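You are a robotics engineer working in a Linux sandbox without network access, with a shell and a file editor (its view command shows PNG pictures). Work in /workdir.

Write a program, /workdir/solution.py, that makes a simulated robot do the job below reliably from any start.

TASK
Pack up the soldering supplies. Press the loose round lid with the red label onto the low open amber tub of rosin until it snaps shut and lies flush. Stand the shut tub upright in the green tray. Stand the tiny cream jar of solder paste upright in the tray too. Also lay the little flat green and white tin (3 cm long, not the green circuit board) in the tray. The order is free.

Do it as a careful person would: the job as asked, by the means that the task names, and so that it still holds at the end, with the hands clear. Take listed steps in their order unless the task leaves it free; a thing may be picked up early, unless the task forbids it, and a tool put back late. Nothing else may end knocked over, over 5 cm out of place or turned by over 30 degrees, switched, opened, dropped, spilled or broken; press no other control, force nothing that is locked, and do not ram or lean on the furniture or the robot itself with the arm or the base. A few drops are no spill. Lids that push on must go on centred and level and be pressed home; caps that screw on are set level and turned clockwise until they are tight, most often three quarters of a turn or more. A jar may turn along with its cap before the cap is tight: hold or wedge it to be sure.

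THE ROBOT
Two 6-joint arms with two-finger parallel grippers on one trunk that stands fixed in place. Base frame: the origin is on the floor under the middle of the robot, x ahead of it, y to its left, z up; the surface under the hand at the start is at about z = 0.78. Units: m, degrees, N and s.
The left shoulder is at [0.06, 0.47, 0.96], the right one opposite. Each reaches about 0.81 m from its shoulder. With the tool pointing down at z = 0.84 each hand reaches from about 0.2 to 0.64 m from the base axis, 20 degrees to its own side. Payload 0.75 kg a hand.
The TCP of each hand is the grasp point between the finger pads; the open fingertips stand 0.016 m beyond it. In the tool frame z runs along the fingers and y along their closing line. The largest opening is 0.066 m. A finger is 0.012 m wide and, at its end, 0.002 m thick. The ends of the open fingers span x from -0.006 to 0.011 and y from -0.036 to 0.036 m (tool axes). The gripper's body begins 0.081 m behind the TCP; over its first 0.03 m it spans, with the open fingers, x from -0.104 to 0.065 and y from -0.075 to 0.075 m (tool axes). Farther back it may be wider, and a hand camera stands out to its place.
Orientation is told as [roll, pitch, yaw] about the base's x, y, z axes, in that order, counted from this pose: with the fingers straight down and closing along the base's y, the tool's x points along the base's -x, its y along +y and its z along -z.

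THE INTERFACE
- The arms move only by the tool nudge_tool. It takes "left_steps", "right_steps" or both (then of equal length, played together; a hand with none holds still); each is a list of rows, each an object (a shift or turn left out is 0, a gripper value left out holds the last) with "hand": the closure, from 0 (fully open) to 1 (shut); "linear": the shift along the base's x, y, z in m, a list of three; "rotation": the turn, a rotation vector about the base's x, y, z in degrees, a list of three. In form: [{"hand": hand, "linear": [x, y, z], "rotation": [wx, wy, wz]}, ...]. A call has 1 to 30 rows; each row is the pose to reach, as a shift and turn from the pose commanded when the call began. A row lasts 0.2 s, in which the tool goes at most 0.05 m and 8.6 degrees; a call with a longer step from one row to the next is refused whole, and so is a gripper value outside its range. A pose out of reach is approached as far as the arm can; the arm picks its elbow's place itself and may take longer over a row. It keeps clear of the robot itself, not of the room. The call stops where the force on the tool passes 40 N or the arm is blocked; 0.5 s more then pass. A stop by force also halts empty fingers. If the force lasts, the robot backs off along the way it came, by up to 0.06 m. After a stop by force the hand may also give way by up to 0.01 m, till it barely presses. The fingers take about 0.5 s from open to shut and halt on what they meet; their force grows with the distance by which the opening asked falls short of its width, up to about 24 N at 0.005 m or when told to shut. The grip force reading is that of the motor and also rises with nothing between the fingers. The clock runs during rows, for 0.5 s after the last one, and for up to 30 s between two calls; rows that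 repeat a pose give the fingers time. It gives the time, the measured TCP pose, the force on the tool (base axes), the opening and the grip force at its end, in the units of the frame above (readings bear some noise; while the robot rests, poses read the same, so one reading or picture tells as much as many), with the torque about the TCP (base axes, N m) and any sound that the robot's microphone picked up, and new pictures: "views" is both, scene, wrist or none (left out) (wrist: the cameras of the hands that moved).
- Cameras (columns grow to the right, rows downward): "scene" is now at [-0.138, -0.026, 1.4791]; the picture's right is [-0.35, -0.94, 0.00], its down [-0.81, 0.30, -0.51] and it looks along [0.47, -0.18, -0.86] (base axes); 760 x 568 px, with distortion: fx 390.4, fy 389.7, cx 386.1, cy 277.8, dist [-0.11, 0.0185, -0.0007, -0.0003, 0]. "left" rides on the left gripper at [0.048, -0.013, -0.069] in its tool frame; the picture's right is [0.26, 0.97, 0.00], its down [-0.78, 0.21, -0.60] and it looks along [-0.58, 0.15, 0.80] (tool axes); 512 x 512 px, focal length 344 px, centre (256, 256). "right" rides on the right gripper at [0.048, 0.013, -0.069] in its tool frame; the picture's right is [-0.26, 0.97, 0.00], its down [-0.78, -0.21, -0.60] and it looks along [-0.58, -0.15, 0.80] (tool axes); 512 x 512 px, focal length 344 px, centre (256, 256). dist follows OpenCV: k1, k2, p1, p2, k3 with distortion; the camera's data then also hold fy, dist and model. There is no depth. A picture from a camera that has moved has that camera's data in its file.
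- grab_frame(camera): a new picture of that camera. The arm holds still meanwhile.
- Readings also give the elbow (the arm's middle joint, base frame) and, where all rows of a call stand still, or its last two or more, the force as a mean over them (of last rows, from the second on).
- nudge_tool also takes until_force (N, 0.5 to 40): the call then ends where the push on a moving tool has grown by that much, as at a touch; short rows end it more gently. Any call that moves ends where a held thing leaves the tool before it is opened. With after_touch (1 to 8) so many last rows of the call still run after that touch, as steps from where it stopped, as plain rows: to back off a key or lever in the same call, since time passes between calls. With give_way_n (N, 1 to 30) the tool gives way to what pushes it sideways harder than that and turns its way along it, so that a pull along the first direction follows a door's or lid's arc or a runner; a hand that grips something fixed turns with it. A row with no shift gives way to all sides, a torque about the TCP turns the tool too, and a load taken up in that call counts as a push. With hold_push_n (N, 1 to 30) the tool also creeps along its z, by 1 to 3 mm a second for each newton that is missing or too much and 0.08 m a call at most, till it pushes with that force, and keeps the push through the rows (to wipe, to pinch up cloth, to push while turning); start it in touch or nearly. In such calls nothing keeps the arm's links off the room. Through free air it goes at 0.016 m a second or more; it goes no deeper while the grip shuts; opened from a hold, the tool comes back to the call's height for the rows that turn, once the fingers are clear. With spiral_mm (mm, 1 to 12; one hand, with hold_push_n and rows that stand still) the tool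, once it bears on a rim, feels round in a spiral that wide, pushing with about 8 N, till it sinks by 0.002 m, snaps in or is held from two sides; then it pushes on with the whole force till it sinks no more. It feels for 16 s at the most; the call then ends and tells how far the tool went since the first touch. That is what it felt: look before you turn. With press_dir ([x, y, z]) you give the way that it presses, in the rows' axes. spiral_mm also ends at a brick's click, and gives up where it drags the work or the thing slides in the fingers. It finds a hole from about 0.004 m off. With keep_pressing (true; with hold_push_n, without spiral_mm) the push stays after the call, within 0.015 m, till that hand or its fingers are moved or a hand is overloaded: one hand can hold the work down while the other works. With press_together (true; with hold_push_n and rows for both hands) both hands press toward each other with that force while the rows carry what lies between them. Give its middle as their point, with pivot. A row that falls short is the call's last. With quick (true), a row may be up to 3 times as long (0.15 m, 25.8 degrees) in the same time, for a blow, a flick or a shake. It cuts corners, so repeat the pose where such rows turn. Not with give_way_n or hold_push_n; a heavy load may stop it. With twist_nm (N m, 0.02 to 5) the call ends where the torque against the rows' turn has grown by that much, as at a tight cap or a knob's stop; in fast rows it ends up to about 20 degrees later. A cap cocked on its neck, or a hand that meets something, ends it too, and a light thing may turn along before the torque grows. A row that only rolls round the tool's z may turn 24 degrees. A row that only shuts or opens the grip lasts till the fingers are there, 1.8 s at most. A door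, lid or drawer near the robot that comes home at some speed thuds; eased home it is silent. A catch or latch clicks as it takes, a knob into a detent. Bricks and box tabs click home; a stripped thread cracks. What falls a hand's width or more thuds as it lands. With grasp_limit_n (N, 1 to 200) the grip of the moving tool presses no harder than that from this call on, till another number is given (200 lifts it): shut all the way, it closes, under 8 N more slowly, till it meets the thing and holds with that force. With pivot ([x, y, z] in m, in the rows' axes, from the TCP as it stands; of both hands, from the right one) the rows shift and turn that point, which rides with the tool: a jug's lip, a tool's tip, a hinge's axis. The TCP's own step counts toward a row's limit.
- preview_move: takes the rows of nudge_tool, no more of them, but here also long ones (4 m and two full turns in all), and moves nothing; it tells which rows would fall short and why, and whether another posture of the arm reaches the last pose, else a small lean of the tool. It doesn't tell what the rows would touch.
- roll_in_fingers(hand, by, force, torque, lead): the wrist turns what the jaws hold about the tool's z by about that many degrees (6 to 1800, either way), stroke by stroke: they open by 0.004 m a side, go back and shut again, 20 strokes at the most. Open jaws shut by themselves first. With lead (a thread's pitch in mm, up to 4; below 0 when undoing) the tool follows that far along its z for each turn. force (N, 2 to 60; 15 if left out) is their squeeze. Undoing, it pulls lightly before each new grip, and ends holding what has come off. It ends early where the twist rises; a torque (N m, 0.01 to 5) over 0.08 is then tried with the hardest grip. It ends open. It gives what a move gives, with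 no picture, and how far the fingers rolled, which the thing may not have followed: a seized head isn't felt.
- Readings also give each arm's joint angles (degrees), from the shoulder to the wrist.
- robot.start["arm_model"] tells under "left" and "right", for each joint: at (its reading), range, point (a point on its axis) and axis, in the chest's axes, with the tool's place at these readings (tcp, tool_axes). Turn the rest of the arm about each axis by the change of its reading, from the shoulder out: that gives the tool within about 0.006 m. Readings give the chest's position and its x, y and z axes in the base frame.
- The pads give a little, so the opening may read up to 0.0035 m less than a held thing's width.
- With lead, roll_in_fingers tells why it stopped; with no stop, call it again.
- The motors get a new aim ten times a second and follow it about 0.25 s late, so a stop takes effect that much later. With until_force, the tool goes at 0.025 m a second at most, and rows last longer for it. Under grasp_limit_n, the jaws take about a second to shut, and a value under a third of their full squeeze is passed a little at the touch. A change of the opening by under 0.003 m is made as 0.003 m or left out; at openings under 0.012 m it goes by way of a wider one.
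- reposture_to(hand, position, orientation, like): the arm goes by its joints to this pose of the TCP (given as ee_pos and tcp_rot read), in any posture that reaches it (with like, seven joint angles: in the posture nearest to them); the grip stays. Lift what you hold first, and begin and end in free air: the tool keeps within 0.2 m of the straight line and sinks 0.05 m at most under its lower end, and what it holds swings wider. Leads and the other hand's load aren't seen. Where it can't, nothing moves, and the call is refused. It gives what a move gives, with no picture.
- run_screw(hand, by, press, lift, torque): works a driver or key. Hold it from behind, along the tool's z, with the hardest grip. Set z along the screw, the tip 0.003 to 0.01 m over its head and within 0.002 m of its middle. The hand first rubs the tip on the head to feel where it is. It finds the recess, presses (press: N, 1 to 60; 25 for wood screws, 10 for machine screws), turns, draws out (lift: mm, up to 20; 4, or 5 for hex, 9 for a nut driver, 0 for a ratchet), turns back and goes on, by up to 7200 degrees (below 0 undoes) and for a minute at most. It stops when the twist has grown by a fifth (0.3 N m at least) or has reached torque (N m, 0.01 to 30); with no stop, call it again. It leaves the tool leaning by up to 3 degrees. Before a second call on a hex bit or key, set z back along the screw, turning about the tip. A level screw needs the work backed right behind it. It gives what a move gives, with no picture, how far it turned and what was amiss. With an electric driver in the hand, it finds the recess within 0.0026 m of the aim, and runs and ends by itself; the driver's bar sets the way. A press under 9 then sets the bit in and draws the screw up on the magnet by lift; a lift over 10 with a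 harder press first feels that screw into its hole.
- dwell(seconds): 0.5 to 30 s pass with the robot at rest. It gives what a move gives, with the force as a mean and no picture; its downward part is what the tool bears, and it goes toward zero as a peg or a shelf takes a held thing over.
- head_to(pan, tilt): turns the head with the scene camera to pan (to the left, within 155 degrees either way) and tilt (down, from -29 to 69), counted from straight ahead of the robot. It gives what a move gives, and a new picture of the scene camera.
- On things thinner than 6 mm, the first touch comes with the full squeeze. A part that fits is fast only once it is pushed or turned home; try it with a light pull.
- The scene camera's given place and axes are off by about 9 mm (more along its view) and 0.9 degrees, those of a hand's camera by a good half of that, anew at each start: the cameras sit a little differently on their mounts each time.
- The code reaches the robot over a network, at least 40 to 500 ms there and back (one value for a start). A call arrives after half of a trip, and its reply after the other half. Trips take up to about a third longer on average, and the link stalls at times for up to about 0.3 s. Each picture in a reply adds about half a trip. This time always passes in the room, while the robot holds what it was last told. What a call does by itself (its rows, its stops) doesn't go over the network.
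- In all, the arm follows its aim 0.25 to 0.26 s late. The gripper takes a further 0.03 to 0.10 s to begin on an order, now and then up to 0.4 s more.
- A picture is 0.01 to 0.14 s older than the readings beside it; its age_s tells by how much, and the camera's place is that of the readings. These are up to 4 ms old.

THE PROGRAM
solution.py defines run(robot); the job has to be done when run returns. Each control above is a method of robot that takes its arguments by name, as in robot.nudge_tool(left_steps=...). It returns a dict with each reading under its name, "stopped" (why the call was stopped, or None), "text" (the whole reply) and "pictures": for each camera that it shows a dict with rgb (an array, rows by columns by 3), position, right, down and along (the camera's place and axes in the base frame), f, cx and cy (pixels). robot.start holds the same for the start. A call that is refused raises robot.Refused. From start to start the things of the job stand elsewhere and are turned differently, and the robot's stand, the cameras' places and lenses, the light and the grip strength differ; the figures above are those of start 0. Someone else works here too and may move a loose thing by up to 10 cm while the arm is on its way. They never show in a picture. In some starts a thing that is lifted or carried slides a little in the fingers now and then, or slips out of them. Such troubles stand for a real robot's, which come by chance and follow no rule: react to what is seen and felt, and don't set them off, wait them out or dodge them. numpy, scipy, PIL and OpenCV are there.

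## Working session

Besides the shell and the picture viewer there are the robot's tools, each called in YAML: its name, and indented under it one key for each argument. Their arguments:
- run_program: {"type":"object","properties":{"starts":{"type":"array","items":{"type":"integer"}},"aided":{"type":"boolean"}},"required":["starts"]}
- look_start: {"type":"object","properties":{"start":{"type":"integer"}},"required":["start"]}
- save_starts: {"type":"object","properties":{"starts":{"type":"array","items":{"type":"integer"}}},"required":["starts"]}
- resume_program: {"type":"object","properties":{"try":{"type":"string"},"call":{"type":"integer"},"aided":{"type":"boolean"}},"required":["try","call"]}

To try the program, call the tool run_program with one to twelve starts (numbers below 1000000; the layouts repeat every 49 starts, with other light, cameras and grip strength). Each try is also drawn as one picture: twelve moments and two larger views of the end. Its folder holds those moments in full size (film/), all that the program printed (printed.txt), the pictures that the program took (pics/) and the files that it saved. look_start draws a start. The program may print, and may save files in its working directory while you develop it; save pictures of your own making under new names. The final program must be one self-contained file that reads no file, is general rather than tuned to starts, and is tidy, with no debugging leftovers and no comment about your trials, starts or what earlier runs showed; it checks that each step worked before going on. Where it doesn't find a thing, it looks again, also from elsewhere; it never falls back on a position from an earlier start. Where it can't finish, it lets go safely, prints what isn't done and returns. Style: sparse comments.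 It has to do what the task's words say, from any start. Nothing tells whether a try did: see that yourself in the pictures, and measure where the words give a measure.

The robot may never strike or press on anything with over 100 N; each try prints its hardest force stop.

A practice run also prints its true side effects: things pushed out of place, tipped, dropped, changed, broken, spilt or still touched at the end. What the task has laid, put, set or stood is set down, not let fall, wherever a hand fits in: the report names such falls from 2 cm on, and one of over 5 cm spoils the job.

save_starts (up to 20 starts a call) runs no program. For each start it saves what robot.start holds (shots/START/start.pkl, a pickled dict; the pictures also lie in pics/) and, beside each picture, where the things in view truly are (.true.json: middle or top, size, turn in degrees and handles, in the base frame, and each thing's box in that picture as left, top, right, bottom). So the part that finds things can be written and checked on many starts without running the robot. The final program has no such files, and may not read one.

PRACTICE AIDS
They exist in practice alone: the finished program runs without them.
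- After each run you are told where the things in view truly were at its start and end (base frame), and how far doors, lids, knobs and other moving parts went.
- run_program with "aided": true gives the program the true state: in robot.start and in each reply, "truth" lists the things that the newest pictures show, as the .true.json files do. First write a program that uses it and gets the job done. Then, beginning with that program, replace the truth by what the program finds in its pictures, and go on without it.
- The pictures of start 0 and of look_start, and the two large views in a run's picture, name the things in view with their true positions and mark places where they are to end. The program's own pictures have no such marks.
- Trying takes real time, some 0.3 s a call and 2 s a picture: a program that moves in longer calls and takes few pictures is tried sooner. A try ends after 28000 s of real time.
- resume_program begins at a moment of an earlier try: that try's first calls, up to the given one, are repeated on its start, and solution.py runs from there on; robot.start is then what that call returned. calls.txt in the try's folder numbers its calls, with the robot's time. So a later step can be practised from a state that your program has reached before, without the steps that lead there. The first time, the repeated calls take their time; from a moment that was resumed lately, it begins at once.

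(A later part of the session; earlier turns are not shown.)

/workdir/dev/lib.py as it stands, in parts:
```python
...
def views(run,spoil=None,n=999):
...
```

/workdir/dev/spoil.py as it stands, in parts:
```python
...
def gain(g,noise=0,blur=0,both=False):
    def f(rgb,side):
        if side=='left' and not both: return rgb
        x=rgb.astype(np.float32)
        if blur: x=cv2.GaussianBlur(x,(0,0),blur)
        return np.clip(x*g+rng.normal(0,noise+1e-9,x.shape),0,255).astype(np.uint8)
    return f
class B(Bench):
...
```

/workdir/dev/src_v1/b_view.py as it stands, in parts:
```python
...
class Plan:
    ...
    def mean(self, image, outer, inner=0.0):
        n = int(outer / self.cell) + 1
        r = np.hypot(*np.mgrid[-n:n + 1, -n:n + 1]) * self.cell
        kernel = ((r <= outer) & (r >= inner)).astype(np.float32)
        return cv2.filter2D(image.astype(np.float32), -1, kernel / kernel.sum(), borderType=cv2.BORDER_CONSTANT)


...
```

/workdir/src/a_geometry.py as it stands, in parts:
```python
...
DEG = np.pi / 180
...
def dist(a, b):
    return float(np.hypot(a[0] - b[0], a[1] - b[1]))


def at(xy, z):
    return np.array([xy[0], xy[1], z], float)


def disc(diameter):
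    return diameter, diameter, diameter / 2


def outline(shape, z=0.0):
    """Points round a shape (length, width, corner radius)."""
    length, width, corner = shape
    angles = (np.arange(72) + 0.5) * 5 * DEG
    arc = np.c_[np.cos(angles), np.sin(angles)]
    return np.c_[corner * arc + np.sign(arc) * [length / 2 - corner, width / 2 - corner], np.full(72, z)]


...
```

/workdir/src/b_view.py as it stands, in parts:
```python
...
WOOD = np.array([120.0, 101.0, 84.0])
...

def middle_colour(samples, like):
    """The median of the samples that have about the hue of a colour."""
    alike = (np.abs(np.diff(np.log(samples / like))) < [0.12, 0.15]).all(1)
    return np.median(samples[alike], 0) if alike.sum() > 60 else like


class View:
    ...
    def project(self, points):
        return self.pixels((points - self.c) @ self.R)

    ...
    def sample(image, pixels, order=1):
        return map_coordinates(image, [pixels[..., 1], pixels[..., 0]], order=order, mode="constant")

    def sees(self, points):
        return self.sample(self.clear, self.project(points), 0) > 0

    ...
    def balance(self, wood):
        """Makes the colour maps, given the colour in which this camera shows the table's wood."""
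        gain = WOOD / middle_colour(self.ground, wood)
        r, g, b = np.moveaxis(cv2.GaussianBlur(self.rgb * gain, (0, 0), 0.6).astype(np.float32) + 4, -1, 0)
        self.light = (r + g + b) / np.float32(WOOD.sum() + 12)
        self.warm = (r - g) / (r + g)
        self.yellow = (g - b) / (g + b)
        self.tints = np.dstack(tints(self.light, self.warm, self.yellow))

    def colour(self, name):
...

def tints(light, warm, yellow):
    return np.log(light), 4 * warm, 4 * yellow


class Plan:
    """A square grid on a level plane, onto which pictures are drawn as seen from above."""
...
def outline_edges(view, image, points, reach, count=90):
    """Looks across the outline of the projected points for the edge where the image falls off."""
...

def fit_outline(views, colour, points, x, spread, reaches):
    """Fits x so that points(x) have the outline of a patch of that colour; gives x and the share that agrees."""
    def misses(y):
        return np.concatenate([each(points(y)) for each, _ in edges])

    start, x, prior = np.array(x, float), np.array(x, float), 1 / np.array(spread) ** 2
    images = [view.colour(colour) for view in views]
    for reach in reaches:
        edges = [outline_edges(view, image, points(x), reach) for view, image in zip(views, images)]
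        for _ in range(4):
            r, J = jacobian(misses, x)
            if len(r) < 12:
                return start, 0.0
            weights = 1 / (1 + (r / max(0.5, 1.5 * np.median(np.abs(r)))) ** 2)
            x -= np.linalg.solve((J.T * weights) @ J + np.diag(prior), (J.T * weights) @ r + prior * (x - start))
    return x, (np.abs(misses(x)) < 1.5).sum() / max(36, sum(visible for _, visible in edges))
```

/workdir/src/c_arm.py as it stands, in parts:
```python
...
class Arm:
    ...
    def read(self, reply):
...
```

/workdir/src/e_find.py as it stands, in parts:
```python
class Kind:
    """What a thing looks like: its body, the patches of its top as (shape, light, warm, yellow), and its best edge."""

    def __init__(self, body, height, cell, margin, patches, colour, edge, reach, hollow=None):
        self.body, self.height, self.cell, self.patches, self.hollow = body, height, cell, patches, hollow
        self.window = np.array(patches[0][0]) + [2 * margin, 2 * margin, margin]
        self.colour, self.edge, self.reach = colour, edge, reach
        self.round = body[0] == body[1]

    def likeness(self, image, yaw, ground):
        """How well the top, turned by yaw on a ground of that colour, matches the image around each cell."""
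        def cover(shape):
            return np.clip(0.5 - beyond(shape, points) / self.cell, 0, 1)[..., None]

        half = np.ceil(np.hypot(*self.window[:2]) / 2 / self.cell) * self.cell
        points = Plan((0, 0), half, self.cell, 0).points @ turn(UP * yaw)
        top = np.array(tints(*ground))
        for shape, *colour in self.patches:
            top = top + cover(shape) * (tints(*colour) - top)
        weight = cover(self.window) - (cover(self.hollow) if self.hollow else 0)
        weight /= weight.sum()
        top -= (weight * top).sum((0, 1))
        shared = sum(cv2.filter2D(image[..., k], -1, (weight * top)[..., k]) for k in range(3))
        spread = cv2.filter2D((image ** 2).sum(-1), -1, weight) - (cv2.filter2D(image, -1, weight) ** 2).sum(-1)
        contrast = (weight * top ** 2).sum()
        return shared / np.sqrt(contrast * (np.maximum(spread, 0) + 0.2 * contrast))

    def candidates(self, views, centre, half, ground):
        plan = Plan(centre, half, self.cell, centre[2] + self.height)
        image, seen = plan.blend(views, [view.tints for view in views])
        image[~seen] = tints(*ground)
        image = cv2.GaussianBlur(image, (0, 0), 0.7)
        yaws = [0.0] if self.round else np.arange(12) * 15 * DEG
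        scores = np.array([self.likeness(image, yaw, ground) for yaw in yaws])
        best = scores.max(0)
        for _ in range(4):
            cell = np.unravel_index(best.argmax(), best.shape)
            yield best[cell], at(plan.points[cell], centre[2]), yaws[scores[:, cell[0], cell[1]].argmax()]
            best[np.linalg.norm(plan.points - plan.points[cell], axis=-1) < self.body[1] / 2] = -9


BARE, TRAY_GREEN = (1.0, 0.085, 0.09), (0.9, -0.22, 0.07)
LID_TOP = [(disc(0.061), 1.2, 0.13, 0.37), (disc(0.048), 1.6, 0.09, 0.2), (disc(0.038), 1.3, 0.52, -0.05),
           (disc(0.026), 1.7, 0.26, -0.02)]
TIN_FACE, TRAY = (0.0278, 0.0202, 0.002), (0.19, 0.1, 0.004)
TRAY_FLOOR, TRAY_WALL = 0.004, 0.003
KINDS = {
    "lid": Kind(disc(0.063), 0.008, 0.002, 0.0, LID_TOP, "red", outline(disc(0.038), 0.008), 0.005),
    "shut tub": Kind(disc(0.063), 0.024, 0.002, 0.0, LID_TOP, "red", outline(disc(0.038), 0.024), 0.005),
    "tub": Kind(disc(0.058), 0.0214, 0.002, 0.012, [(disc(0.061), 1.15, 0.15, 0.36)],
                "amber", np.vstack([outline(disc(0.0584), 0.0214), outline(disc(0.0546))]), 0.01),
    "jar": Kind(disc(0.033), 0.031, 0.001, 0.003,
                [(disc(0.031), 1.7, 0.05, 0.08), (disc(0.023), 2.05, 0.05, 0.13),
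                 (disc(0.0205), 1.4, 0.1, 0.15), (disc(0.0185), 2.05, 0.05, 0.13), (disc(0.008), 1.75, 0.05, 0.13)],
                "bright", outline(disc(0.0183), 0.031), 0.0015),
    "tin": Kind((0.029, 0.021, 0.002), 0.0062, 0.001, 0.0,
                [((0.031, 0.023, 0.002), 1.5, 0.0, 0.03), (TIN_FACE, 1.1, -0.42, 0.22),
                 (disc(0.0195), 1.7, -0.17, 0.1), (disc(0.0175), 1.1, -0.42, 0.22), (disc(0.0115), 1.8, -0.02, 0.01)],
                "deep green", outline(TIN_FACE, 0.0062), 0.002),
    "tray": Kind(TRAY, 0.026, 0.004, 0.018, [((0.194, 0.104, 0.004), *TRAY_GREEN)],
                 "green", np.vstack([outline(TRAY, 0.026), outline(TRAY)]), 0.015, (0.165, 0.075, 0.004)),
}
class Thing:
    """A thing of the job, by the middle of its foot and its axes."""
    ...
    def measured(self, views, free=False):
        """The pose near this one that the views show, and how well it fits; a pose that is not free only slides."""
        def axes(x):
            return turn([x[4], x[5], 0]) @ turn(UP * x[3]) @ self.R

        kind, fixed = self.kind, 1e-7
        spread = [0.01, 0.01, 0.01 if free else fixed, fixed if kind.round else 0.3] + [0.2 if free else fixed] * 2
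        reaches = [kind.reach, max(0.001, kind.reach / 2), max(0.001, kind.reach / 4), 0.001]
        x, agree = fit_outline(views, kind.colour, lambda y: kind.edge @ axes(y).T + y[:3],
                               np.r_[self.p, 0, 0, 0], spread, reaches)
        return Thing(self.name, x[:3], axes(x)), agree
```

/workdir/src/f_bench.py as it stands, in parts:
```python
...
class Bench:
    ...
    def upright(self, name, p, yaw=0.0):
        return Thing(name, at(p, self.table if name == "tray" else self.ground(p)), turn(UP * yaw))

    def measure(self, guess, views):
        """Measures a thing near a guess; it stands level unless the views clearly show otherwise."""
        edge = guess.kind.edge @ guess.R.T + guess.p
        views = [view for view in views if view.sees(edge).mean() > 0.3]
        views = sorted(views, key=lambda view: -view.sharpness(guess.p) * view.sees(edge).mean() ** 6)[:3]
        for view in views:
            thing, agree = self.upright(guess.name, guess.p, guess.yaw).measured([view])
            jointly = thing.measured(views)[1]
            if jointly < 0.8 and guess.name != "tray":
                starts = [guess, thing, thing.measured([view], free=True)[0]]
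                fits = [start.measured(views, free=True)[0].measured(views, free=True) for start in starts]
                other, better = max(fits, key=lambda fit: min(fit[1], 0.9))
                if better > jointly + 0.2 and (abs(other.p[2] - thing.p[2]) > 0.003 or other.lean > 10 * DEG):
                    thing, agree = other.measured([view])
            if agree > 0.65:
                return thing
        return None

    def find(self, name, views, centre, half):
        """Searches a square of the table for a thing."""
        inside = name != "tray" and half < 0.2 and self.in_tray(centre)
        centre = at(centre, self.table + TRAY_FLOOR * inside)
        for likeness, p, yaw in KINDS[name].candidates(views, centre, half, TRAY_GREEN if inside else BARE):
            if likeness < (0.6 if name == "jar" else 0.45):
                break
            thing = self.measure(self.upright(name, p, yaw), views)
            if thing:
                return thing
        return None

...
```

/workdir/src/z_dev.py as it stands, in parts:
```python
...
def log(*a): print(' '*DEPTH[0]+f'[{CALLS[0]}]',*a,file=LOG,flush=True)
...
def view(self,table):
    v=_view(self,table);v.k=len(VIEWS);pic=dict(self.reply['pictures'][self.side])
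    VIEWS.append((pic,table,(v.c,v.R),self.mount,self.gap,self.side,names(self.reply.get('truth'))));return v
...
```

View /tmp/a.png

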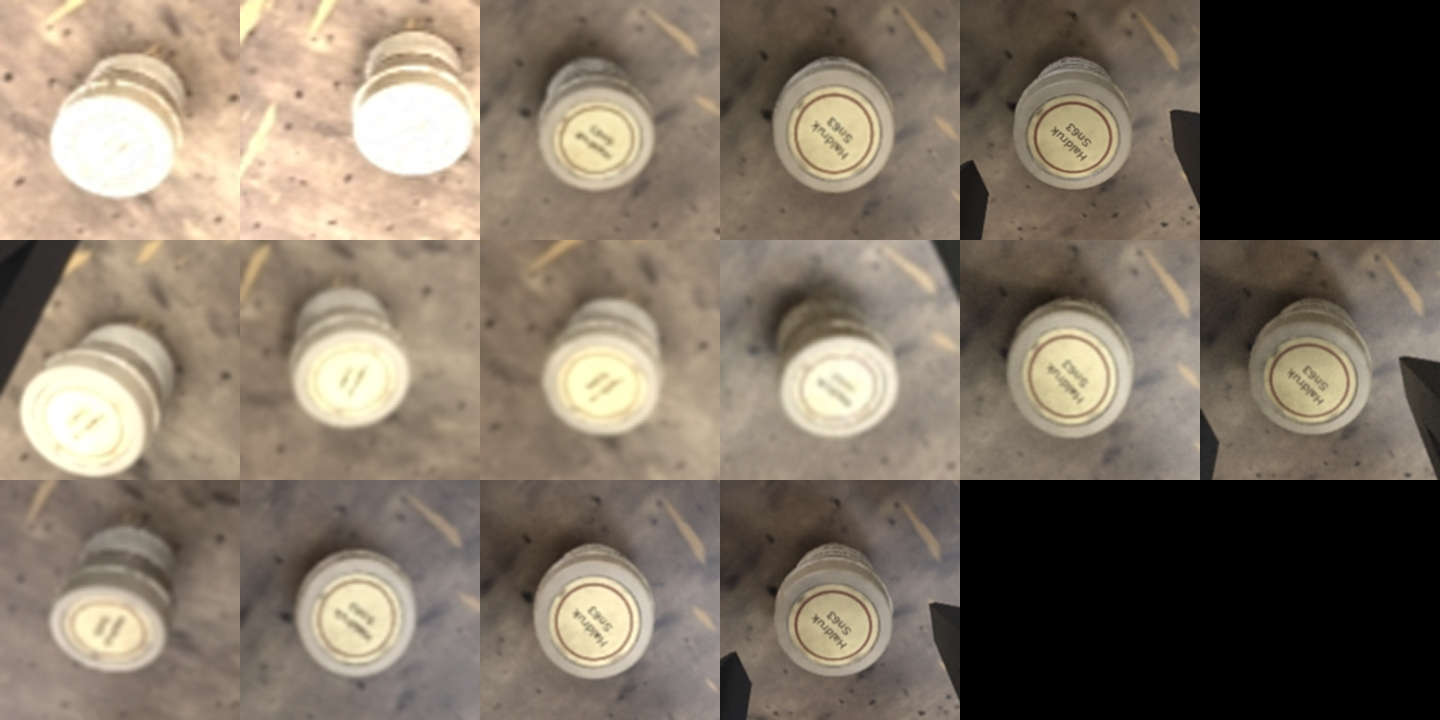

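```bash
cd /workdir && cat > /tmp/t.py <<'EOF'
import sys;sys.argv=['x','[]']
exec(open('/workdir/dev/spoil.py').read())
def cases(run):
    for line in open(glob.glob(f'/workdir/runs/{run}*/trace.txt')[0]):
        m=re.match(r'( *)\[\d+\] (measure)\((.*?), \((view.*?)\)(.*)\) -> <(jar) \[(.*?)\] yaw (\S+)',line)
        if m: yield [int(k) for k in re.findall(r'\d+',m[4])],np.array(m[7].split(),float)/1000
for run,g in [('036_start117',1),('036_start175',1),('036_start228',1),('036_start228',1.5),('036_start228',2),('029_start13',1.5),('029_start13',2)]:
    V=views(run,gain(g));b=B(V[-1].table);print(run,g)
    for ks,p in list(cases(run))[:5]:
        if g==1 and ks[0]==14: ks=[5,4]+ks
        for k in ks:
            v=V[k];ring=outline(disc(0.0183),0.031)+p
            if v.sees(ring).mean()<0.9: continue
            lev=v.sample(v.rgb[...,1],v.project(outline(disc(0.015),0.031)+p)).mean()
            r=[]
            for d in (0.0183,0.029,0.030,0.031,0.032):
                KINDS['jar'].edge=outline(disc(d),0.031)
                t,a=Thing('jar',p+[0.0007,-0.0007,0],np.eye(3)).measured([v]);r.append(f'{dist(t.p,p)*1000:4.1f}/{a:.2f}')
            c=max(KINDS['jar'].candidates([v],p,0.02,BARE if ks[0]<22 else TRAY_GREEN),key=lambda c:c[0])
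            print('  ',k,v.side[0],f'lev {lev:.0f} d {np.linalg.norm(v.c-p):.2f}',*r,f'like {c[0]:.2f} {dist(c[1],p)*1000:.1f}')
EOF
python3 /tmp/t.py
```

```text
036_start117 1
   5 l lev 222 d 0.33  2.0/0.18 12.1/0.53 11.6/0.34  6.7/0.22  4.0/0.13 like 0.23 13.6
   16 l lev 254 d 0.33  1.0/0.00  0.6/0.31  0.5/0.97  0.3/0.97  0.3/0.97 like 0.40 0.0
   18 r lev 225 d 0.30  0.2/1.00  1.0/0.62  0.5/0.97  0.1/1.00  0.5/0.92 like 0.78 0.0
   19 r lev 229 d 0.30  0.1/1.00  0.4/0.86  0.2/0.96  0.1/0.97  0.3/0.94 like 0.79 0.0
   20 r lev 203 d 0.18  0.0/1.00  0.6/0.32  0.3/0.78  0.1/0.91  0.6/0.67 like 0.80 0.0
   21 r lev 172 d 0.13  0.0/1.00  0.6/0.27  0.2/0.63  0.1/0.94  0.6/0.53 like 0.72 0.0
   22 r lev 187 d 0.24  0.5/1.00  1.8/0.59  0.5/0.84  0.3/0.89  0.9/0.76 like 0.70 1.4
   23 r lev 214 d 0.24  0.0/1.00  1.1/0.17  0.8/0.51  0.4/0.88  0.6/0.91 like 0.72 0.0
   26 r lev 206 d 0.24  0.3/1.00  0.9/0.24  0.7/0.82  0.6/0.94  0.3/0.86 like 0.70 1.4
   27 r lev 200 d 0.24  0.0/1.00  1.1/0.17  0.8/0.48  0.3/0.81  0.6/0.91 like 0.72 0.0
036_start175 1
   5 l lev 243 d 0.30  4.0/0.54  3.8/0.79  1.1/0.32  4.0/0.83  5.4/1.00 like 0.62 5.1
   4 l lev 224 d 0.24  1.6/0.37  4.2/0.47  4.7/0.50  5.1/0.57  2.3/0.25 like 0.41 5.4
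   16 l lev 255 d 0.31  0.1/1.00  0.5/0.51  0.3/1.00  0.2/1.00  0.1/1.00 like 0.73 1.0
   19 r lev 252 d 0.32  0.8/1.00  0.8/0.64  0.7/0.99  0.6/1.00  0.7/1.00 like 0.72 0.0
   20 r lev 218 d 0.19  0.0/1.00  1.8/0.42  0.2/0.52  0.2/0.98  0.2/0.96 like 0.74 1.0
   21 r lev 175 d 0.14  0.0/0.97  2.2/0.39  0.3/0.47  0.2/0.92  0.2/0.83 like 0.65 1.0
   22 r lev 186 d 0.26  0.1/1.00  0.7/0.40  0.4/0.92  0.3/0.96  0.5/0.90 like 0.69 0.0
   23 r lev 205 d 0.24  0.1/1.00  1.8/0.54  0.4/0.80  0.3/1.00  0.3/1.00 like 0.76 0.0
   29 r lev 184 d 0.26  0.2/1.00  1.4/0.49  0.1/0.87  0.1/0.97  0.3/0.90 like 0.69 0.0
   30 r lev 200 d 0.24  0.0/1.00  1.7/0.53  0.4/0.73  0.2/1.00  0.3/0.99 like 0.76 0.0
036_start228 1
   5 l lev 218 d 0.35  3.1/0.58  4.0/1.00  4.0/1.00  3.9/1.00  3.8/1.00 like 0.78 4.1
   19 r lev 230 d 0.29  0.0/1.00  0.3/0.66  0.2/0.86  0.2/0.86  1.2/1.00 like 0.79 0.0
   20 r lev 228 d 0.19  0.1/1.00  0.6/0.34  0.3/0.78  0.0/0.94  0.4/0.72 like 0.79 0.0
   21 r lev 178 d 0.14  0.0/1.00  1.0/0.39  0.2/0.59  0.1/0.93  0.3/0.54 like 0.70 0.0
   22 r lev 226 d 0.25  0.0/1.00  0.7/0.07  0.5/0.78  0.4/1.00  0.4/1.00 like 0.80 0.0
   26 r lev 223 d 0.25  0.1/1.00  0.7/0.13  0.6/0.77  0.5/1.00  0.5/1.00 like 0.80 0.0
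036_start228 1.5
   19 r lev 255 d 0.29  0.3/0.28  0.3/0.33  0.3/0.82  0.2/0.80  1.1/1.00 like 0.62 0.0
   20 r lev 255 d 0.19  0.1/1.00  1.4/0.40  0.3/0.67  0.1/0.93  0.3/0.77 like 0.60 0.0
   21 r lev 253 d 0.14  0.1/1.00  1.0/0.39  0.2/0.60  0.1/0.93  0.3/0.54 like 0.65 0.0
   22 r lev 255 d 0.25  0.0/1.00  1.8/0.49  0.5/0.71  0.4/1.00  0.4/1.00 like 0.73 0.0
   26 r lev 255 d 0.25  0.1/1.00  0.8/0.17  0.6/0.71  0.4/1.00  0.4/1.00 like 0.73 0.0
036_start228 2
   19 r lev 255 d 0.29  1.0/0.00  3.4/0.48  3.0/0.50  2.4/0.56  1.8/0.67 like 0.37 2.2
   20 r lev 255 d 0.19  0.2/0.21  1.9/0.37  1.1/0.38  0.2/0.64  0.2/0.68 like 0.38 2.8
   21 r lev 255 d 0.14  0.1/1.00  1.3/0.34  0.3/0.43  0.2/0.91  0.2/0.69 like 0.42 0.0
   22 r lev 255 d 0.25  1.0/0.00  2.1/0.44  1.5/0.47  0.8/0.79  0.4/0.79 like 0.69 0.0
   26 r lev 255 d 0.25  1.0/0.00  2.1/0.43  1.5/0.48  0.7/0.83  0.4/0.83 like 0.69 0.0
029_start13 1.5
   16 l lev 221 d 0.33  0.3/1.00  0.3/0.70  0.4/1.00  0.5/1.00  0.5/1.00 like 0.81 0.0
   19 r lev 255 d 0.29  0.1/0.92  0.4/0.74  0.3/0.98  0.2/0.97  0.2/0.96 like 0.44 0.0
   20 r lev 255 d 0.18  0.0/1.00  1.5/0.39  0.1/0.74  0.1/0.92  0.6/0.62 like 0.52 0.0
   21 r lev 255 d 0.13  0.1/1.00  1.3/0.29  0.3/0.49  0.1/0.94  0.5/0.46 like 0.51 0.0
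   22 r lev 255 d 0.23  0.1/1.00  2.1/0.49  0.4/0.74  0.2/0.91  0.4/0.90 like 0.53 0.0
   26 r lev 255 d 0.23  0.0/1.00  2.3/0.53  0.5/0.57  0.4/0.98  0.5/0.97 like 0.52 0.0
029_start13 2
   16 l lev 221 d 0.33  0.3/1.00  0.3/0.70  0.4/1.00  0.5/1.00  0.5/1.00 like 0.81 0.0
   19 r lev 255 d 0.29  1.0/0.00  1.2/0.41  0.8/0.58  0.3/0.64  0.3/0.63 like 0.14 1.0
   20 r lev 255 d 0.18  0.0/1.00  1.8/0.37  0.8/0.43  0.2/0.72  0.8/0.63 like 0.36 0.0
   21 r lev 255 d 0.13  0.0/1.00  1.5/0.29  0.5/0.32  0.1/0.80  0.2/0.52 like 0.27 0.0
   22 r lev 255 d 0.23  0.1/0.21  2.0/0.44  1.4/0.49  0.3/0.79  0.5/0.88 like 0.44 0.0
   26 r lev 255 d 0.23  0.2/0.18  2.1/0.43  1.5/0.52  0.5/0.94  0.5/0.92 like 0.44 0.0
```

```bash
cd /workdir && cp -r src dev/src_v2 && python3 - <<'EOF'
import numpy as np
def rgb(l,w,y):
    rg=(1+w)/(1-w);bg=(1-y)/(1+y);g=l*317/(rg+1+bg)
    return tuple(int(round(v-4)) for v in (rg*g,g,bg*g))
for n,c in dict(bare=(1.0,0.085,0.09),tray=(0.9,-0.22,0.07),l1=(1.2,.13,.37),l2=(1.6,.09,.2),l3=(1.3,.52,-.05),l4=(1.7,.26,-.02),tub=(1.15,.15,.36),j1=(1.7,.05,.08),j2=(2.05,.05,.13),j3=(1.4,.1,.15),j5=(1.75,.05,.13),t1=(1.5,0,.03),t2=(1.1,-.42,.22),t3=(1.7,-.17,.1),t5=(1.8,-.02,.01)).items(): print(n,rgb(*c))
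EOF
```

```text
bare (120, 101, 84)
tray (69, 110, 95)
l1 (175, 134, 59)
l2 (208, 173, 114)
l3 (244, 74, 82)
l4 (241, 140, 146)
tub (171, 125, 57)
j1 (197, 178, 151)
j2 (246, 222, 170)
j3 (179, 146, 107)
j5 (209, 189, 145)
t1 (158, 158, 148)
t2 (66, 166, 105)
t3 (147, 209, 170)
t5 (182, 190, 186)
```

```bash
cd /workdir && python3 - <<'EOF'
def rep(p,a,b):
    s=open(p).read();assert s.count(a)==1,(p,a,s.count(a));open(p,'w').write(s.replace(a,b))
p='src/b_view.py'
rep(p,'''        r, g, b = np.moveaxis(cv2.GaussianBlur(self.rgb * gain, (0, 0), 0.6).astype(np.float32) + 4, -1, 0)
        self.light = (r + g + b) / np.float32(WOOD.sum() + 12)
        self.warm = (r - g) / (r + g)
        self.yellow = (g - b) / (g + b)
        self.tints = np.dstack(tints(self.light, self.warm, self.yellow))
''','''        rgb = cv2.GaussianBlur(self.rgb * gain, (0, 0), 0.6)
        self.light, self.warm, self.yellow = shades(rgb)
        self.tints, self.white = tints(rgb), 255 * gain

    def glares(self, points):
        return self.sample(self.rgb[..., 1], self.project(points), 0).mean() > 245
''')
rep(p,'''def tints(light, warm, yellow):
    return np.log(light), 4 * warm, 4 * yellow


''','')
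rep(p,'''def middle_colour(''','''def shades(rgb):
    """Brightness, and by how much red passes green and green passes blue."""
    r, g, b = np.moveaxis(np.asarray(rgb, np.float32) + 4, -1, 0)
    return (r + g + b) / np.float32(WOOD.sum() + 12), (r - g) / (r + g), (g - b) / (g + b)


def tints(rgb):
    light, warm, yellow = shades(rgb)
    return np.stack([np.log(light), 4 * warm, 4 * yellow], -1)


def middle_colour(''')
p='src/e_find.py'
rep(p,'''its body, the patches of its top as (shape, light, warm, yellow), and its best edge."""''','''its body, the patches of its top as (shape, colour), and its best edge."""''')
rep(p,'''reach, hollow=None):
        self.body, self.height, self.cell, self.patches, self.hollow = body, height, cell, patches, hollow
''','''reach, hollow=None, rim=None):
        self.body, self.height, self.cell, self.patches, self.hollow = body, height, cell, patches, hollow
''')
rep(p,'''        self.colour, self.edge, self.reach = colour, edge, reach
''','''        self.colour, self.edge, self.reach, self.rim = colour, edge, reach, rim
''')
rep(p,'def likeness(self, image, yaw, ground):','def likeness(self, image, yaw, ground, white):')
rep(p,'''        top = np.array(tints(*ground))
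        for shape, *colour in self.patches:
            top = top + cover(shape) * (tints(*colour) - top)
''','''        top = tints(ground)
        for shape, colour in self.patches:
            top = top + cover(shape) * (tints(np.minimum(colour, white)) - top)
''')
rep(p,'''        image[~seen] = tints(*ground)
''','''        image[~seen] = tints(ground)
''')
rep(p,'''        scores = np.array([self.likeness(image, yaw, ground) for yaw in yaws])
''','''        white = np.max([view.white for view in views], 0)
        scores = np.array([self.likeness(image, yaw, ground, white) for yaw in yaws])
''')
rep(p,'''BARE, TRAY_GREEN = (1.0, 0.085, 0.09), (0.9, -0.22, 0.07)
LID_TOP = [(disc(0.061), 1.2, 0.13, 0.37), (disc(0.048), 1.6, 0.09, 0.2), (disc(0.038), 1.3, 0.52, -0.05),
           (disc(0.026), 1.7, 0.26, -0.02)]
''','''TRAY_GREEN, TIN_GREEN, CREAM = (69, 110, 95), (66, 166, 105), (246, 222, 170)
LID_TOP = [(disc(0.061), (175, 134, 59)), (disc(0.048), (208, 173, 114)), (disc(0.038), (244, 74, 82)),
           (disc(0.026), (241, 140, 146))]
''')
rep(p,'[(disc(0.061), 1.15, 0.15, 0.36)]','[(disc(0.061), (171, 125, 57))]')
rep(p,'''                [(disc(0.031), 1.7, 0.05, 0.08), (disc(0.023), 2.05, 0.05, 0.13),
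                 (disc(0.0205), 1.4, 0.1, 0.15), (disc(0.0185), 2.05, 0.05, 0.13), (disc(0.008), 1.75, 0.05, 0.13)],
                "bright", outline(disc(0.0183), 0.031), 0.0015),
''','''                [(disc(0.031), (197, 178, 151)), (disc(0.023), CREAM), (disc(0.0205), (179, 146, 107)),
                 (disc(0.0185), CREAM), (disc(0.008), (209, 189, 145))],
                "bright", outline(disc(0.0183), 0.031), 0.0015, rim=outline(disc(0.0312), 0.031)),
''')
rep(p,'''                [((0.031, 0.023, 0.002), 1.5, 0.0, 0.03), (TIN_FACE, 1.1, -0.42, 0.22),
                 (disc(0.0195), 1.7, -0.17, 0.1), (disc(0.0175), 1.1, -0.42, 0.22), (disc(0.0115), 1.8, -0.02, 0.01)],
''','''                [((0.031, 0.023, 0.002), (158, 158, 148)), (TIN_FACE, TIN_GREEN), (disc(0.0195), (147, 209, 170)),
                 (disc(0.0175), TIN_GREEN), (disc(0.0115), (182, 190, 186))],
''')
rep(p,'''[((0.194, 0.104, 0.004), *TRAY_GREEN)],
                 "green", np.vstack([outline(TRAY, 0.026), outline(TRAY)]), 0.015, (0.165, 0.075, 0.004)),''','''[((0.194, 0.104, 0.004), TRAY_GREEN)],
                 "green", np.vstack([outline(TRAY, 0.026), outline(TRAY)]), 0.015, hollow=(0.165, 0.075, 0.004)),''')
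rep(p,'''        kind, fixed = self.kind, 1e-7
''','''        kind, edge, fixed = self.kind, self.kind.edge, 1e-7
        if kind.rim is not None and views[0].glares(edge @ self.R.T + self.p):
            edge = kind.rim
''')
rep(p,'''        x, agree = fit_outline(views, kind.colour, lambda y: kind.edge @ axes(y).T + y[:3],
''','''        x, agree = fit_outline(views, kind.colour, lambda y: edge @ axes(y).T + y[:3],
''')
rep('src/f_bench.py','TRAY_GREEN if inside else BARE','TRAY_GREEN if inside else WOOD')
EOF
sed -i 's/else BARE/else WOOD/; s/BARE if/WOOD if/' /tmp/t.py; python3 /tmp/t.py | awk '{ if ($1 ~ /start/) print; else print $1,$2,$3,$4,$5,$6,$12,$13,$14}' | paste -sd' ' | fold -w 2000 | sed 's/ 0[23][69]_/\n&/g'
```

```text
036_start117 1 5 l lev 222 d 0.33 like 0.45 13.6 16 l lev 254 d 0.33 like 0.78 0.0 18 r lev 225 d 0.30 like 0.78 0.0 19 r lev 229 d 0.30 like 0.79 0.0 20 r lev 203 d 0.18 like 0.80 0.0 21 r lev 172 d 0.13 like 0.72 0.0 22 r lev 187 d 0.24 like 0.70 1.4 23 r lev 214 d 0.24 like 0.72 0.0 26 r lev 206 d 0.24 like 0.71 1.4 27 r lev 200 d 0.24 like 0.72 0.0
 036_start175 1 5 l lev 243 d 0.30 like 0.67 5.0 4 l lev 224 d 0.24 like 0.49 11.7 16 l lev 255 d 0.31 like 0.62 0.0 19 r lev 252 d 0.32 like 0.72 0.0 20 r lev 218 d 0.19 like 0.73 1.0 21 r lev 175 d 0.14 like 0.65 1.0 22 r lev 186 d 0.26 like 0.69 0.0 23 r lev 205 d 0.24 like 0.76 0.0 29 r lev 184 d 0.26 like 0.69 0.0 30 r lev 200 d 0.24 like 0.76 0.0
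 036_start228 1 5 l lev 218 d 0.35 like 0.78 4.1 19 r lev 230 d 0.29 like 0.80 0.0 20 r lev 228 d 0.19 like 0.79 0.0 21 r lev 178 d 0.14 like 0.70 0.0 22 r lev 226 d 0.25 like 0.80 0.0 26 r lev 223 d 0.25 like 0.80 0.0
 036_start228 1.5 19 r lev 255 d 0.29 like 0.72 0.0 20 r lev 255 d 0.19 like 0.70 0.0 21 r lev 253 d 0.14 like 0.56 0.0 22 r lev 255 d 0.25 like 0.74 0.0 26 r lev 255 d 0.25 like 0.73 0.0
 036_start228 2 19 r lev 255 d 0.29 like 0.57 0.0 20 r lev 255 d 0.19 like 0.58 0.0 21 r lev 255 d 0.14 like 0.59 0.0 22 r lev 255 d 0.25 like 0.70 0.0 26 r lev 255 d 0.25 like 0.67 0.0
 029_start13 1.5 16 l lev 221 d 0.33 like 0.79 0.0 19 r lev 255 d 0.29 like 0.73 0.0 20 r lev 255 d 0.18 like 0.68 0.0 21 r lev 255 d 0.13 like 0.49 0.0 22 r lev 255 d 0.23 like 0.61 0.0 26 r lev 255 d 0.23 like 0.62 0.0
 029_start13 2 16 l lev 221 d 0.33 like 0.79 0.0 19 r lev 255 d 0.29 like 0.56 0.0 20 r lev 255 d 0.18 like 0.65 0.0 21 r lev 255 d 0.13 like 0.55 0.0 22 r lev 255 d 0.23 like 0.58 0.0 26 r lev 255 d 0.23 like 0.58 0.0
```

```bash
cd /workdir && cat > /tmp/t2.py <<'EOF'
import sys;runs=sys.argv[1:];sys.argv=['x','[]']
exec(open('/workdir/dev/spoil.py').read())
for run in runs:
  for g in (1,1.5,2):
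    V=views(run,gain(g));b=B(V[-1].table);T=[];F=[]
    for line in open(glob.glob(f'/workdir/runs/{run}*/trace.txt')[0]):
        m=re.match(r'( *)\[\d+\] (find)\((.*?), \((view.*?)\)(.*)\) -> <(.*?) \[(.*?)\] yaw (\S+)',line)
        if not m: continue
        ks=[int(k) for k in re.findall(r'\d+',m[4])];p=np.array(m[7].split(),float)/1000;name=m[6];yaw=float(m[8])*DEG
        if name=='tray': b.things['tray']=b.upright('tray',p,yaw)
        if name!='jar': continue
        c=np.array(re.search(r'\[(.*?)\]',m[5])[1].split(),float)/1000;half=float(m[5].split(',')[-1])
        vs=[V[k] for k in ks]
        for sub in ([vs] if len(vs)<3 else [vs,vs[:3],vs[3:]]):
            inside=half<0.2
            t0='-'
            for like,q,y in KINDS['jar'].candidates(sub,at(c,b.table+0.004*inside),half,TRAY_GREEN if inside else WOOD):
                if like<0.4: break
                t=b.measure(b.upright('jar',q,y),sub)
                if dist(q,p)<0.006: t0=f"{like:.2f}{'' if t else '!'}"+(f'({dist(t.p,p)*1000:.1f},{(t.p[2]-p[2])*1000:.0f})' if t and np.linalg.norm(t.p-p)>0.001 else '')
                else: F.append(f"{like:.2f}"+(f'ACC{np.round(t.p*1000)}' if t else ''))
            T.append(t0)
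    print(run,g,'true',*T,'| false',*F,flush=True)
EOF
(python3 /tmp/t2.py 036_start228 029_start16 036_start117 029_start4 036_start131 029_start19 > /tmp/o1 2>&1 &  python3 /tmp/t2.py 036_start216 029_start13 036_start175 029_start12 029_start18 029_start15 >/tmp/o2 2>&1; wait); cat /tmp/o1 /tmp/o2
```

```text
036_start228 1 true 0.80 - 0.80 0.78 0.77 0.76 | false 0.49ACC[ 647.   96.  781.] 0.41 0.49ACC[ 647.   96.  781.] 0.41
036_start228 1.5 true 0.62 - 0.69 0.73 0.70 0.72 | false 0.49ACC[ 647.   96.  781.] 0.41 0.49ACC[ 647.   96.  781.] 0.41
036_start228 2 true - - 0.51(6.3,16) 0.70 0.67 0.68 | false 0.49ACC[ 647.   96.  781.] 0.41 0.49ACC[ 647.   96.  781.] 0.41 0.42 0.42 0.45 0.43 0.43 0.41
029_start16 1 true 0.83 0.82 0.81 0.80 0.80 0.80 | false
029_start16 1.5 true 0.67 0.82 0.72 0.76 0.76 0.76 | false 0.40 0.40 0.42 0.40
029_start16 2 true 0.52 0.82 0.63 0.74 0.73 0.74 | false 0.45 0.44 0.41 0.47 0.45 0.41 0.41
036_start117 1 true 0.76 0.74 0.80 0.70 0.71 0.71 | false 0.48ACC[396. -84. 780.] 0.47 0.42ACC[ 469.   84.  772.]
036_start117 1.5 true 0.75 0.74 0.75 0.62 0.63 0.64 | false 0.43 0.48ACC[396. -84. 780.] 0.47 0.42ACC[ 469.   84.  772.] 0.41 0.41 0.41
036_start117 2 true 0.67 0.74 0.69 0.53 0.55 0.55 | false 0.47 0.42ACC[ 469.   84.  772.] 0.40 0.48ACC[396. -84. 780.] 0.47 0.42ACC[ 469.   84.  772.] 0.44 0.42 0.42 0.42 0.41ACC[ 297. -287.  780.] 0.40
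029_start4 1 true 0.82 - 0.81 0.63 0.63 0.63 | false 0.53ACC[ 643.  148.  780.] 0.43 0.41 0.53ACC[ 643.  148.  780.] 0.42 0.43 0.41 0.40ACC[ 398. -347.  845.] 0.45
029_start4 1.5 true 0.52 - 0.54 0.47 0.47 0.46 | false 0.53ACC[ 643.  148.  780.] 0.43 0.40 0.53ACC[ 643.  148.  780.] 0.42 0.41 0.44
029_start4 2 true - - 0.50 0.46 0.45 0.46 | false 0.53ACC[ 643.  148.  780.] 0.41ACC[ 588. -309.  780.] 0.40 0.53ACC[ 643.  148.  780.] 0.42 0.41 0.41 0.48 0.40
036_start131 1 true 0.80 - 0.80 0.73 0.72 0.72 | false 0.43 0.41 0.40 0.43 0.40 0.41
036_start131 1.5 true 0.79 - 0.79 0.67 0.65 0.67 | false 0.43 0.41 0.40 0.43 0.40 0.41 0.40
036_start131 2 true 0.63 - 0.67 0.56 0.56 0.57 | false 0.43 0.40 0.43 0.40 0.50 0.40
029_start19 1 true 0.79 0.81 0.77 0.70 0.71 0.71 | false 0.42 0.41 0.42 0.41 0.41
029_start19 1.5 true 0.64 0.81 0.56 0.61 0.61 0.59 | false 0.43 0.41 0.41
029_start19 2 true 0.48 0.81 0.49 0.56 0.57 0.56 | false 0.41 0.41 0.40 0.41
036_start216 1 true 0.81 0.83 0.80 0.71 0.70 0.72 | false 0.43 0.42 0.43 0.42
036_start216 1.5 true 0.72 0.83 0.73 0.67 0.65 0.67 | false 0.43 0.41 0.40 0.43 0.40
036_start216 2 true 0.58 0.83 0.59 0.62 0.61 0.62 | false 0.43 0.43 0.41
029_start13 1 true 0.79 0.82 0.75 0.68 0.67 0.64 | false 0.44 0.43 0.41 0.44 0.43 0.41 0.40
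029_start13 1.5 true 0.58 0.82 0.66 0.61 0.59 0.55 | false 0.44 0.41 0.41
029_start13 2 true 0.42 0.82 0.56! 0.57 0.57 0.52 | false 0.43 0.41ACC[ 676. -152.  780.] 0.41 0.40 0.41 0.41ACC[524. -61. 789.] 0.41
036_start175 1 true 0.74 0.61 0.72 0.74 0.74 0.73 | false 0.45 0.45 0.43
036_start175 1.5 true 0.63 0.61 0.58 0.68 0.69 0.66 | false 0.41 0.41 0.40 0.46 0.41
036_start175 2 true 0.52 0.61 0.43! 0.62 0.63 0.61! | false 0.41 0.51 0.40 0.42 0.41 0.41ACC[546. -24. 775.] 0.48 0.42 0.42 0.40ACC[537. -30. 775.]
029_start12 1 true 0.82 0.83 0.81 0.74 0.73 0.74 | false 0.46 0.43ACC[ 741.  111.  787.] 0.42ACC[ 655.  127.  780.] 0.46ACC[757. -45. 780.] 0.46 0.42ACC[ 686. -126.  780.] 0.45ACC[ 741.  111.  787.] 0.43ACC[ 698. -136.  786.] 0.43ACC[ 655.  127.  780.] 0.41 0.41 0.42
029_start12 1.5 true 0.82 0.83 0.81 0.67 0.66 0.67 | false 0.46 0.43ACC[ 741.  111.  787.] 0.42ACC[ 655.  127.  780.] 0.46ACC[757. -45. 780.] 0.46 0.42ACC[ 686. -126.  780.] 0.45ACC[ 741.  111.  787.] 0.43ACC[ 698. -136.  786.] 0.43ACC[ 655.  127.  780.] 0.41 0.41 0.42
029_start12 2 true 0.82 0.83 0.81 0.66 0.64 0.66 | false 0.46 0.43ACC[ 741.  111.  787.] 0.42ACC[ 655.  127.  780.] 0.46ACC[757. -45. 780.] 0.46 0.42ACC[ 686. -126.  780.] 0.45ACC[ 741.  111.  787.] 0.43ACC[ 698. -136.  786.] 0.43ACC[ 655.  127.  780.] 0.40 0.42 0.40 0.41 0.41 0.40
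029_start18 1 true 0.78 0.82 0.61(1.5,-0) 0.78 0.79 0.77 | false 0.49 0.49 0.45 0.49 0.49 0.45 0.45 0.40
029_start18 1.5 true 0.70 0.82 0.48(1.4,-0) 0.74 0.75 0.74 | false 0.49 0.49 0.45 0.49 0.46 0.41 0.41 0.40 0.40
029_start18 2 true 0.67 0.82 0.50(2.0,-0) 0.79 0.80 0.79 | false 0.49 0.45 0.41 0.49 0.41 0.41
029_start15 1 true 0.78 0.82 0.74 0.72 0.72 0.72 | false 0.42 0.42 0.41 0.42 0.40 0.42ACC[ 522.   54.  828.] 0.42 0.41 0.42 0.40
029_start15 1.5 true 0.57 0.82 0.46 0.61 0.62 0.60 | false 0.42 0.42 0.41 0.42 0.40 0.42
029_start15 2 true 0.44 0.82 - 0.63 0.64 0.62 | false 0.42 0.40 0.42 0.40 0.43 0.40
```

```bash
cd /workdir && python3 - <<'EOF'
def rep(p,a,b):
    s=open(p).read();assert s.count(a)==1,(p,a,s.count(a));open(p,'w').write(s.replace(a,b))
p='src/b_view.py'
rep(p,'''def fit_outline(views, colour, points, x, spread, reaches):
    """Fits x so that points(x) have the outline of a patch of that colour; gives x and the share that agrees."""
    def misses(y):
        return np.concatenate([each(points(y)) for each, _ in edges])
''','''def fit_outlines(views, colour, outlines, x, spread, reaches):
    """Fits x so that outlines(x) run round patches of that colour; gives x and the share that agrees."""
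    def misses(y):
        moved = outlines(y)
        return np.concatenate([each(moved[k]) for k, each, _ in edges])
''')
rep(p,'''        edges = [outline_edges(view, image, points(x), reach) for view, image in zip(views, images)]
''','''        edges = [(k, *outline_edges(view, image, points, reach))
                 for view, image in zip(views, images) for k, points in enumerate(outlines(x))]
''')
rep(p,'''sum(visible for _, visible in edges))''','''sum(visible for _, _, visible in edges))''')
p='src/e_find.py'
rep(p,'''and its best edge."""''','''and its best edges."""''')
rep(p,'colour, edge, reach, hollow=None, rim=None):','colour, edges, reach, hollow=None):')
rep(p,'''        self.colour, self.edge, self.reach, self.rim = colour, edge, reach, rim
''','''        self.colour, self.edges, self.reach = colour, np.array(edges), reach
''')
rep(p,'"red", outline(disc(0.038), 0.008), 0.005)','"red", [outline(disc(0.038), 0.008)], 0.005)')
rep(p,'"red", outline(disc(0.038), 0.024), 0.005)','"red", [outline(disc(0.038), 0.024)], 0.005)')
rep(p,'"amber", np.vstack([outline(disc(0.0584), 0.0214), outline(disc(0.0546))]), 0.01)','"amber", [np.vstack([outline(disc(0.0584), 0.0214), outline(disc(0.0546))])], 0.01)')
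rep(p,'"bright", outline(disc(0.0183), 0.031), 0.0015, rim=outline(disc(0.0312), 0.031)),','"bright", [outline(disc(0.0312), 0.031), outline(disc(0.0183), 0.031)], 0.0015),')
rep(p,'"deep green", outline(TIN_FACE, 0.0062), 0.002)','"deep green", [outline(TIN_FACE, 0.0062)], 0.002)')
rep(p,'"green", np.vstack([outline(TRAY, 0.026), outline(TRAY)]), 0.015, hollow=','"green", [np.vstack([outline(TRAY, 0.026), outline(TRAY)])], 0.015, hollow=')
rep(p,'''        kind, edge, fixed = self.kind, self.kind.edge, 1e-7
        if kind.rim is not None and views[0].glares(edge @ self.R.T + self.p):
            edge = kind.rim
''','''        kind, fixed = self.kind, 1e-7
        # Glare washes out the print, but not the outermost edge.
        edges = kind.edges[:1] if views[0].glares(kind.edges[-1] @ self.R.T + self.p) else kind.edges
''')
rep(p,'''        x, agree = fit_outline(views, kind.colour, lambda y: edge @ axes(y).T + y[:3],
                               np.r_''','''        x, agree = fit_outlines(views, kind.colour, lambda y: edges @ axes(y).T + y[:3],
                                np.r_''')
rep('src/f_bench.py','edge = guess.kind.edge @ guess.R.T','edge = guess.kind.edges[0] @ guess.R.T')
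EOF
(python3 /tmp/t2.py 036_start228 029_start16 036_start117 029_start4 036_start131 029_start19 > /tmp/o1 2>&1 &  python3 /tmp/t2.py 036_start216 029_start13 036_start175 029_start12 029_start18 029_start15 >/tmp/o2 2>&1; wait); cat /tmp/o1 /tmp/o2 | sed -E 's/ 0\.[0-9]+( |$)/ \0/g' | awk -F'|' '{n=split($2,a," "); s=""; for(i=1;i<=n;i++) if(a[i]~/ACC/||a[i]!~/^0\./) s=s" "a[i]; print $1 "|" s}' | tr -s ' '
```

```text
036_start228 1 true 0.80 - 0.80 0.78 0.77 0.76 | false 0.41ACC[ 599. 131. 776.] 0.41ACC[ 599. 131. 776.]
036_start228 1.5 true 0.62 - 0.69 0.73 0.70 0.72 | false 0.41ACC[ 599. 131. 776.] 0.41ACC[ 599. 131. 776.]
036_start228 2 true - - 0.51(6.3,16) 0.70 0.67 0.68 | false 0.41ACC[ 599. 131. 776.] 0.41ACC[ 599. 131. 776.]
029_start16 1 true 0.83 0.82 0.81 0.80 0.80 0.80 | false
029_start16 1.5 true 0.67 0.82 0.72 0.76 0.76 0.76 | false
029_start16 2 true 0.52 0.82 0.63 0.74 0.73 0.74 | false
036_start117 1 true 0.76 0.74 0.80 0.70 0.71 0.71 | false 0.48ACC[396. -84. 780.] 0.42ACC[ 462. 90. 780.]
036_start117 1.5 true 0.75 0.74 0.75 0.62 0.63 0.64 | false 0.48ACC[396. -84. 780.] 0.42ACC[ 462. 90. 780.]
036_start117 2 true 0.67 0.74 0.69 0.53 0.55 0.55 | false 0.42ACC[ 462. 90. 780.] 0.48ACC[396. -84. 780.] 0.42ACC[ 462. 90. 780.]
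029_start4 1 true 0.82 - 0.81 0.63 0.63 0.63 | false
029_start4 1.5 true 0.52 - 0.54 0.47 0.47 0.46 | false
029_start4 2 true - - 0.50 0.46 0.45 0.46 | false 0.41ACC[ 588. -309. 780.]
036_start131 1 true 0.80 - 0.80 0.73 0.72 0.72 | false 0.40ACC[ 590. 119. 780.] 0.40ACC[ 590. 119. 780.]
036_start131 1.5 true 0.79 - 0.79 0.67 0.65 0.67 | false 0.40ACC[ 590. 119. 780.] 0.40ACC[ 590. 119. 780.]
036_start131 2 true 0.63 - 0.67 0.56 0.56 0.57 | false 0.40ACC[ 590. 119. 780.] 0.40ACC[ 590. 119. 780.]
029_start19 1 true 0.79 0.81 0.77 0.70 0.71 0.71 | false
029_start19 1.5 true 0.64 0.81 0.56 0.61 0.61 0.59 | false
029_start19 2 true 0.48 0.81 0.49 0.56 0.57 0.56 | false 0.41ACC[ 411. -115. 759.]
036_start216 1 true 0.81 0.83 0.80 0.71 0.70 0.72 | false
036_start216 1.5 true 0.72 0.83 0.73 0.67 0.65 0.67 | false
036_start216 2 true 0.58 0.83 0.59 0.62 0.61 0.62 | false
029_start13 1 true 0.79 0.82 0.75 0.68 0.67 0.64 | false
029_start13 1.5 true 0.58 0.82 0.66 0.61 0.59 0.55 | false
029_start13 2 true 0.42 0.82 0.56! 0.57 0.57 0.52 | false
036_start175 1 true 0.74 0.61 0.72 0.74 0.74 0.73 | false
036_start175 1.5 true 0.63 0.61 0.58 0.68 0.69 0.66 | false
036_start175 2 true 0.52 0.61 0.43! 0.62 0.63 0.61! | false
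029_start12 1 true 0.82 0.83 0.81 0.74 0.73 0.74 | false 0.42ACC[ 654. 128. 780.] 0.43ACC[ 654. 128. 780.]
029_start12 1.5 true 0.82 0.83 0.81 0.67 0.66 0.67 | false 0.42ACC[ 654. 128. 780.] 0.43ACC[ 654. 128. 780.]
029_start12 2 true 0.82 0.83 0.81 0.66 0.64 0.66 | false 0.42ACC[ 654. 128. 780.] 0.43ACC[ 654. 128. 780.]
029_start18 1 true 0.78 0.82 0.61(1.8,-0) 0.78 0.79 0.77 | false
029_start18 1.5 true 0.70 0.82 0.48(1.7,-0) 0.74 0.75 0.74 | false
029_start18 2 true 0.67 0.82 0.50(2.0,-0) 0.79 0.80 0.79 | false
029_start15 1 true 0.78 0.82 0.74 0.72 0.72 0.72 | false
029_start15 1.5 true 0.57 0.82 0.46 0.61 0.62 0.60 | false
029_start15 2 true 0.44 0.82 - 0.63 0.64 0.62 | false
```

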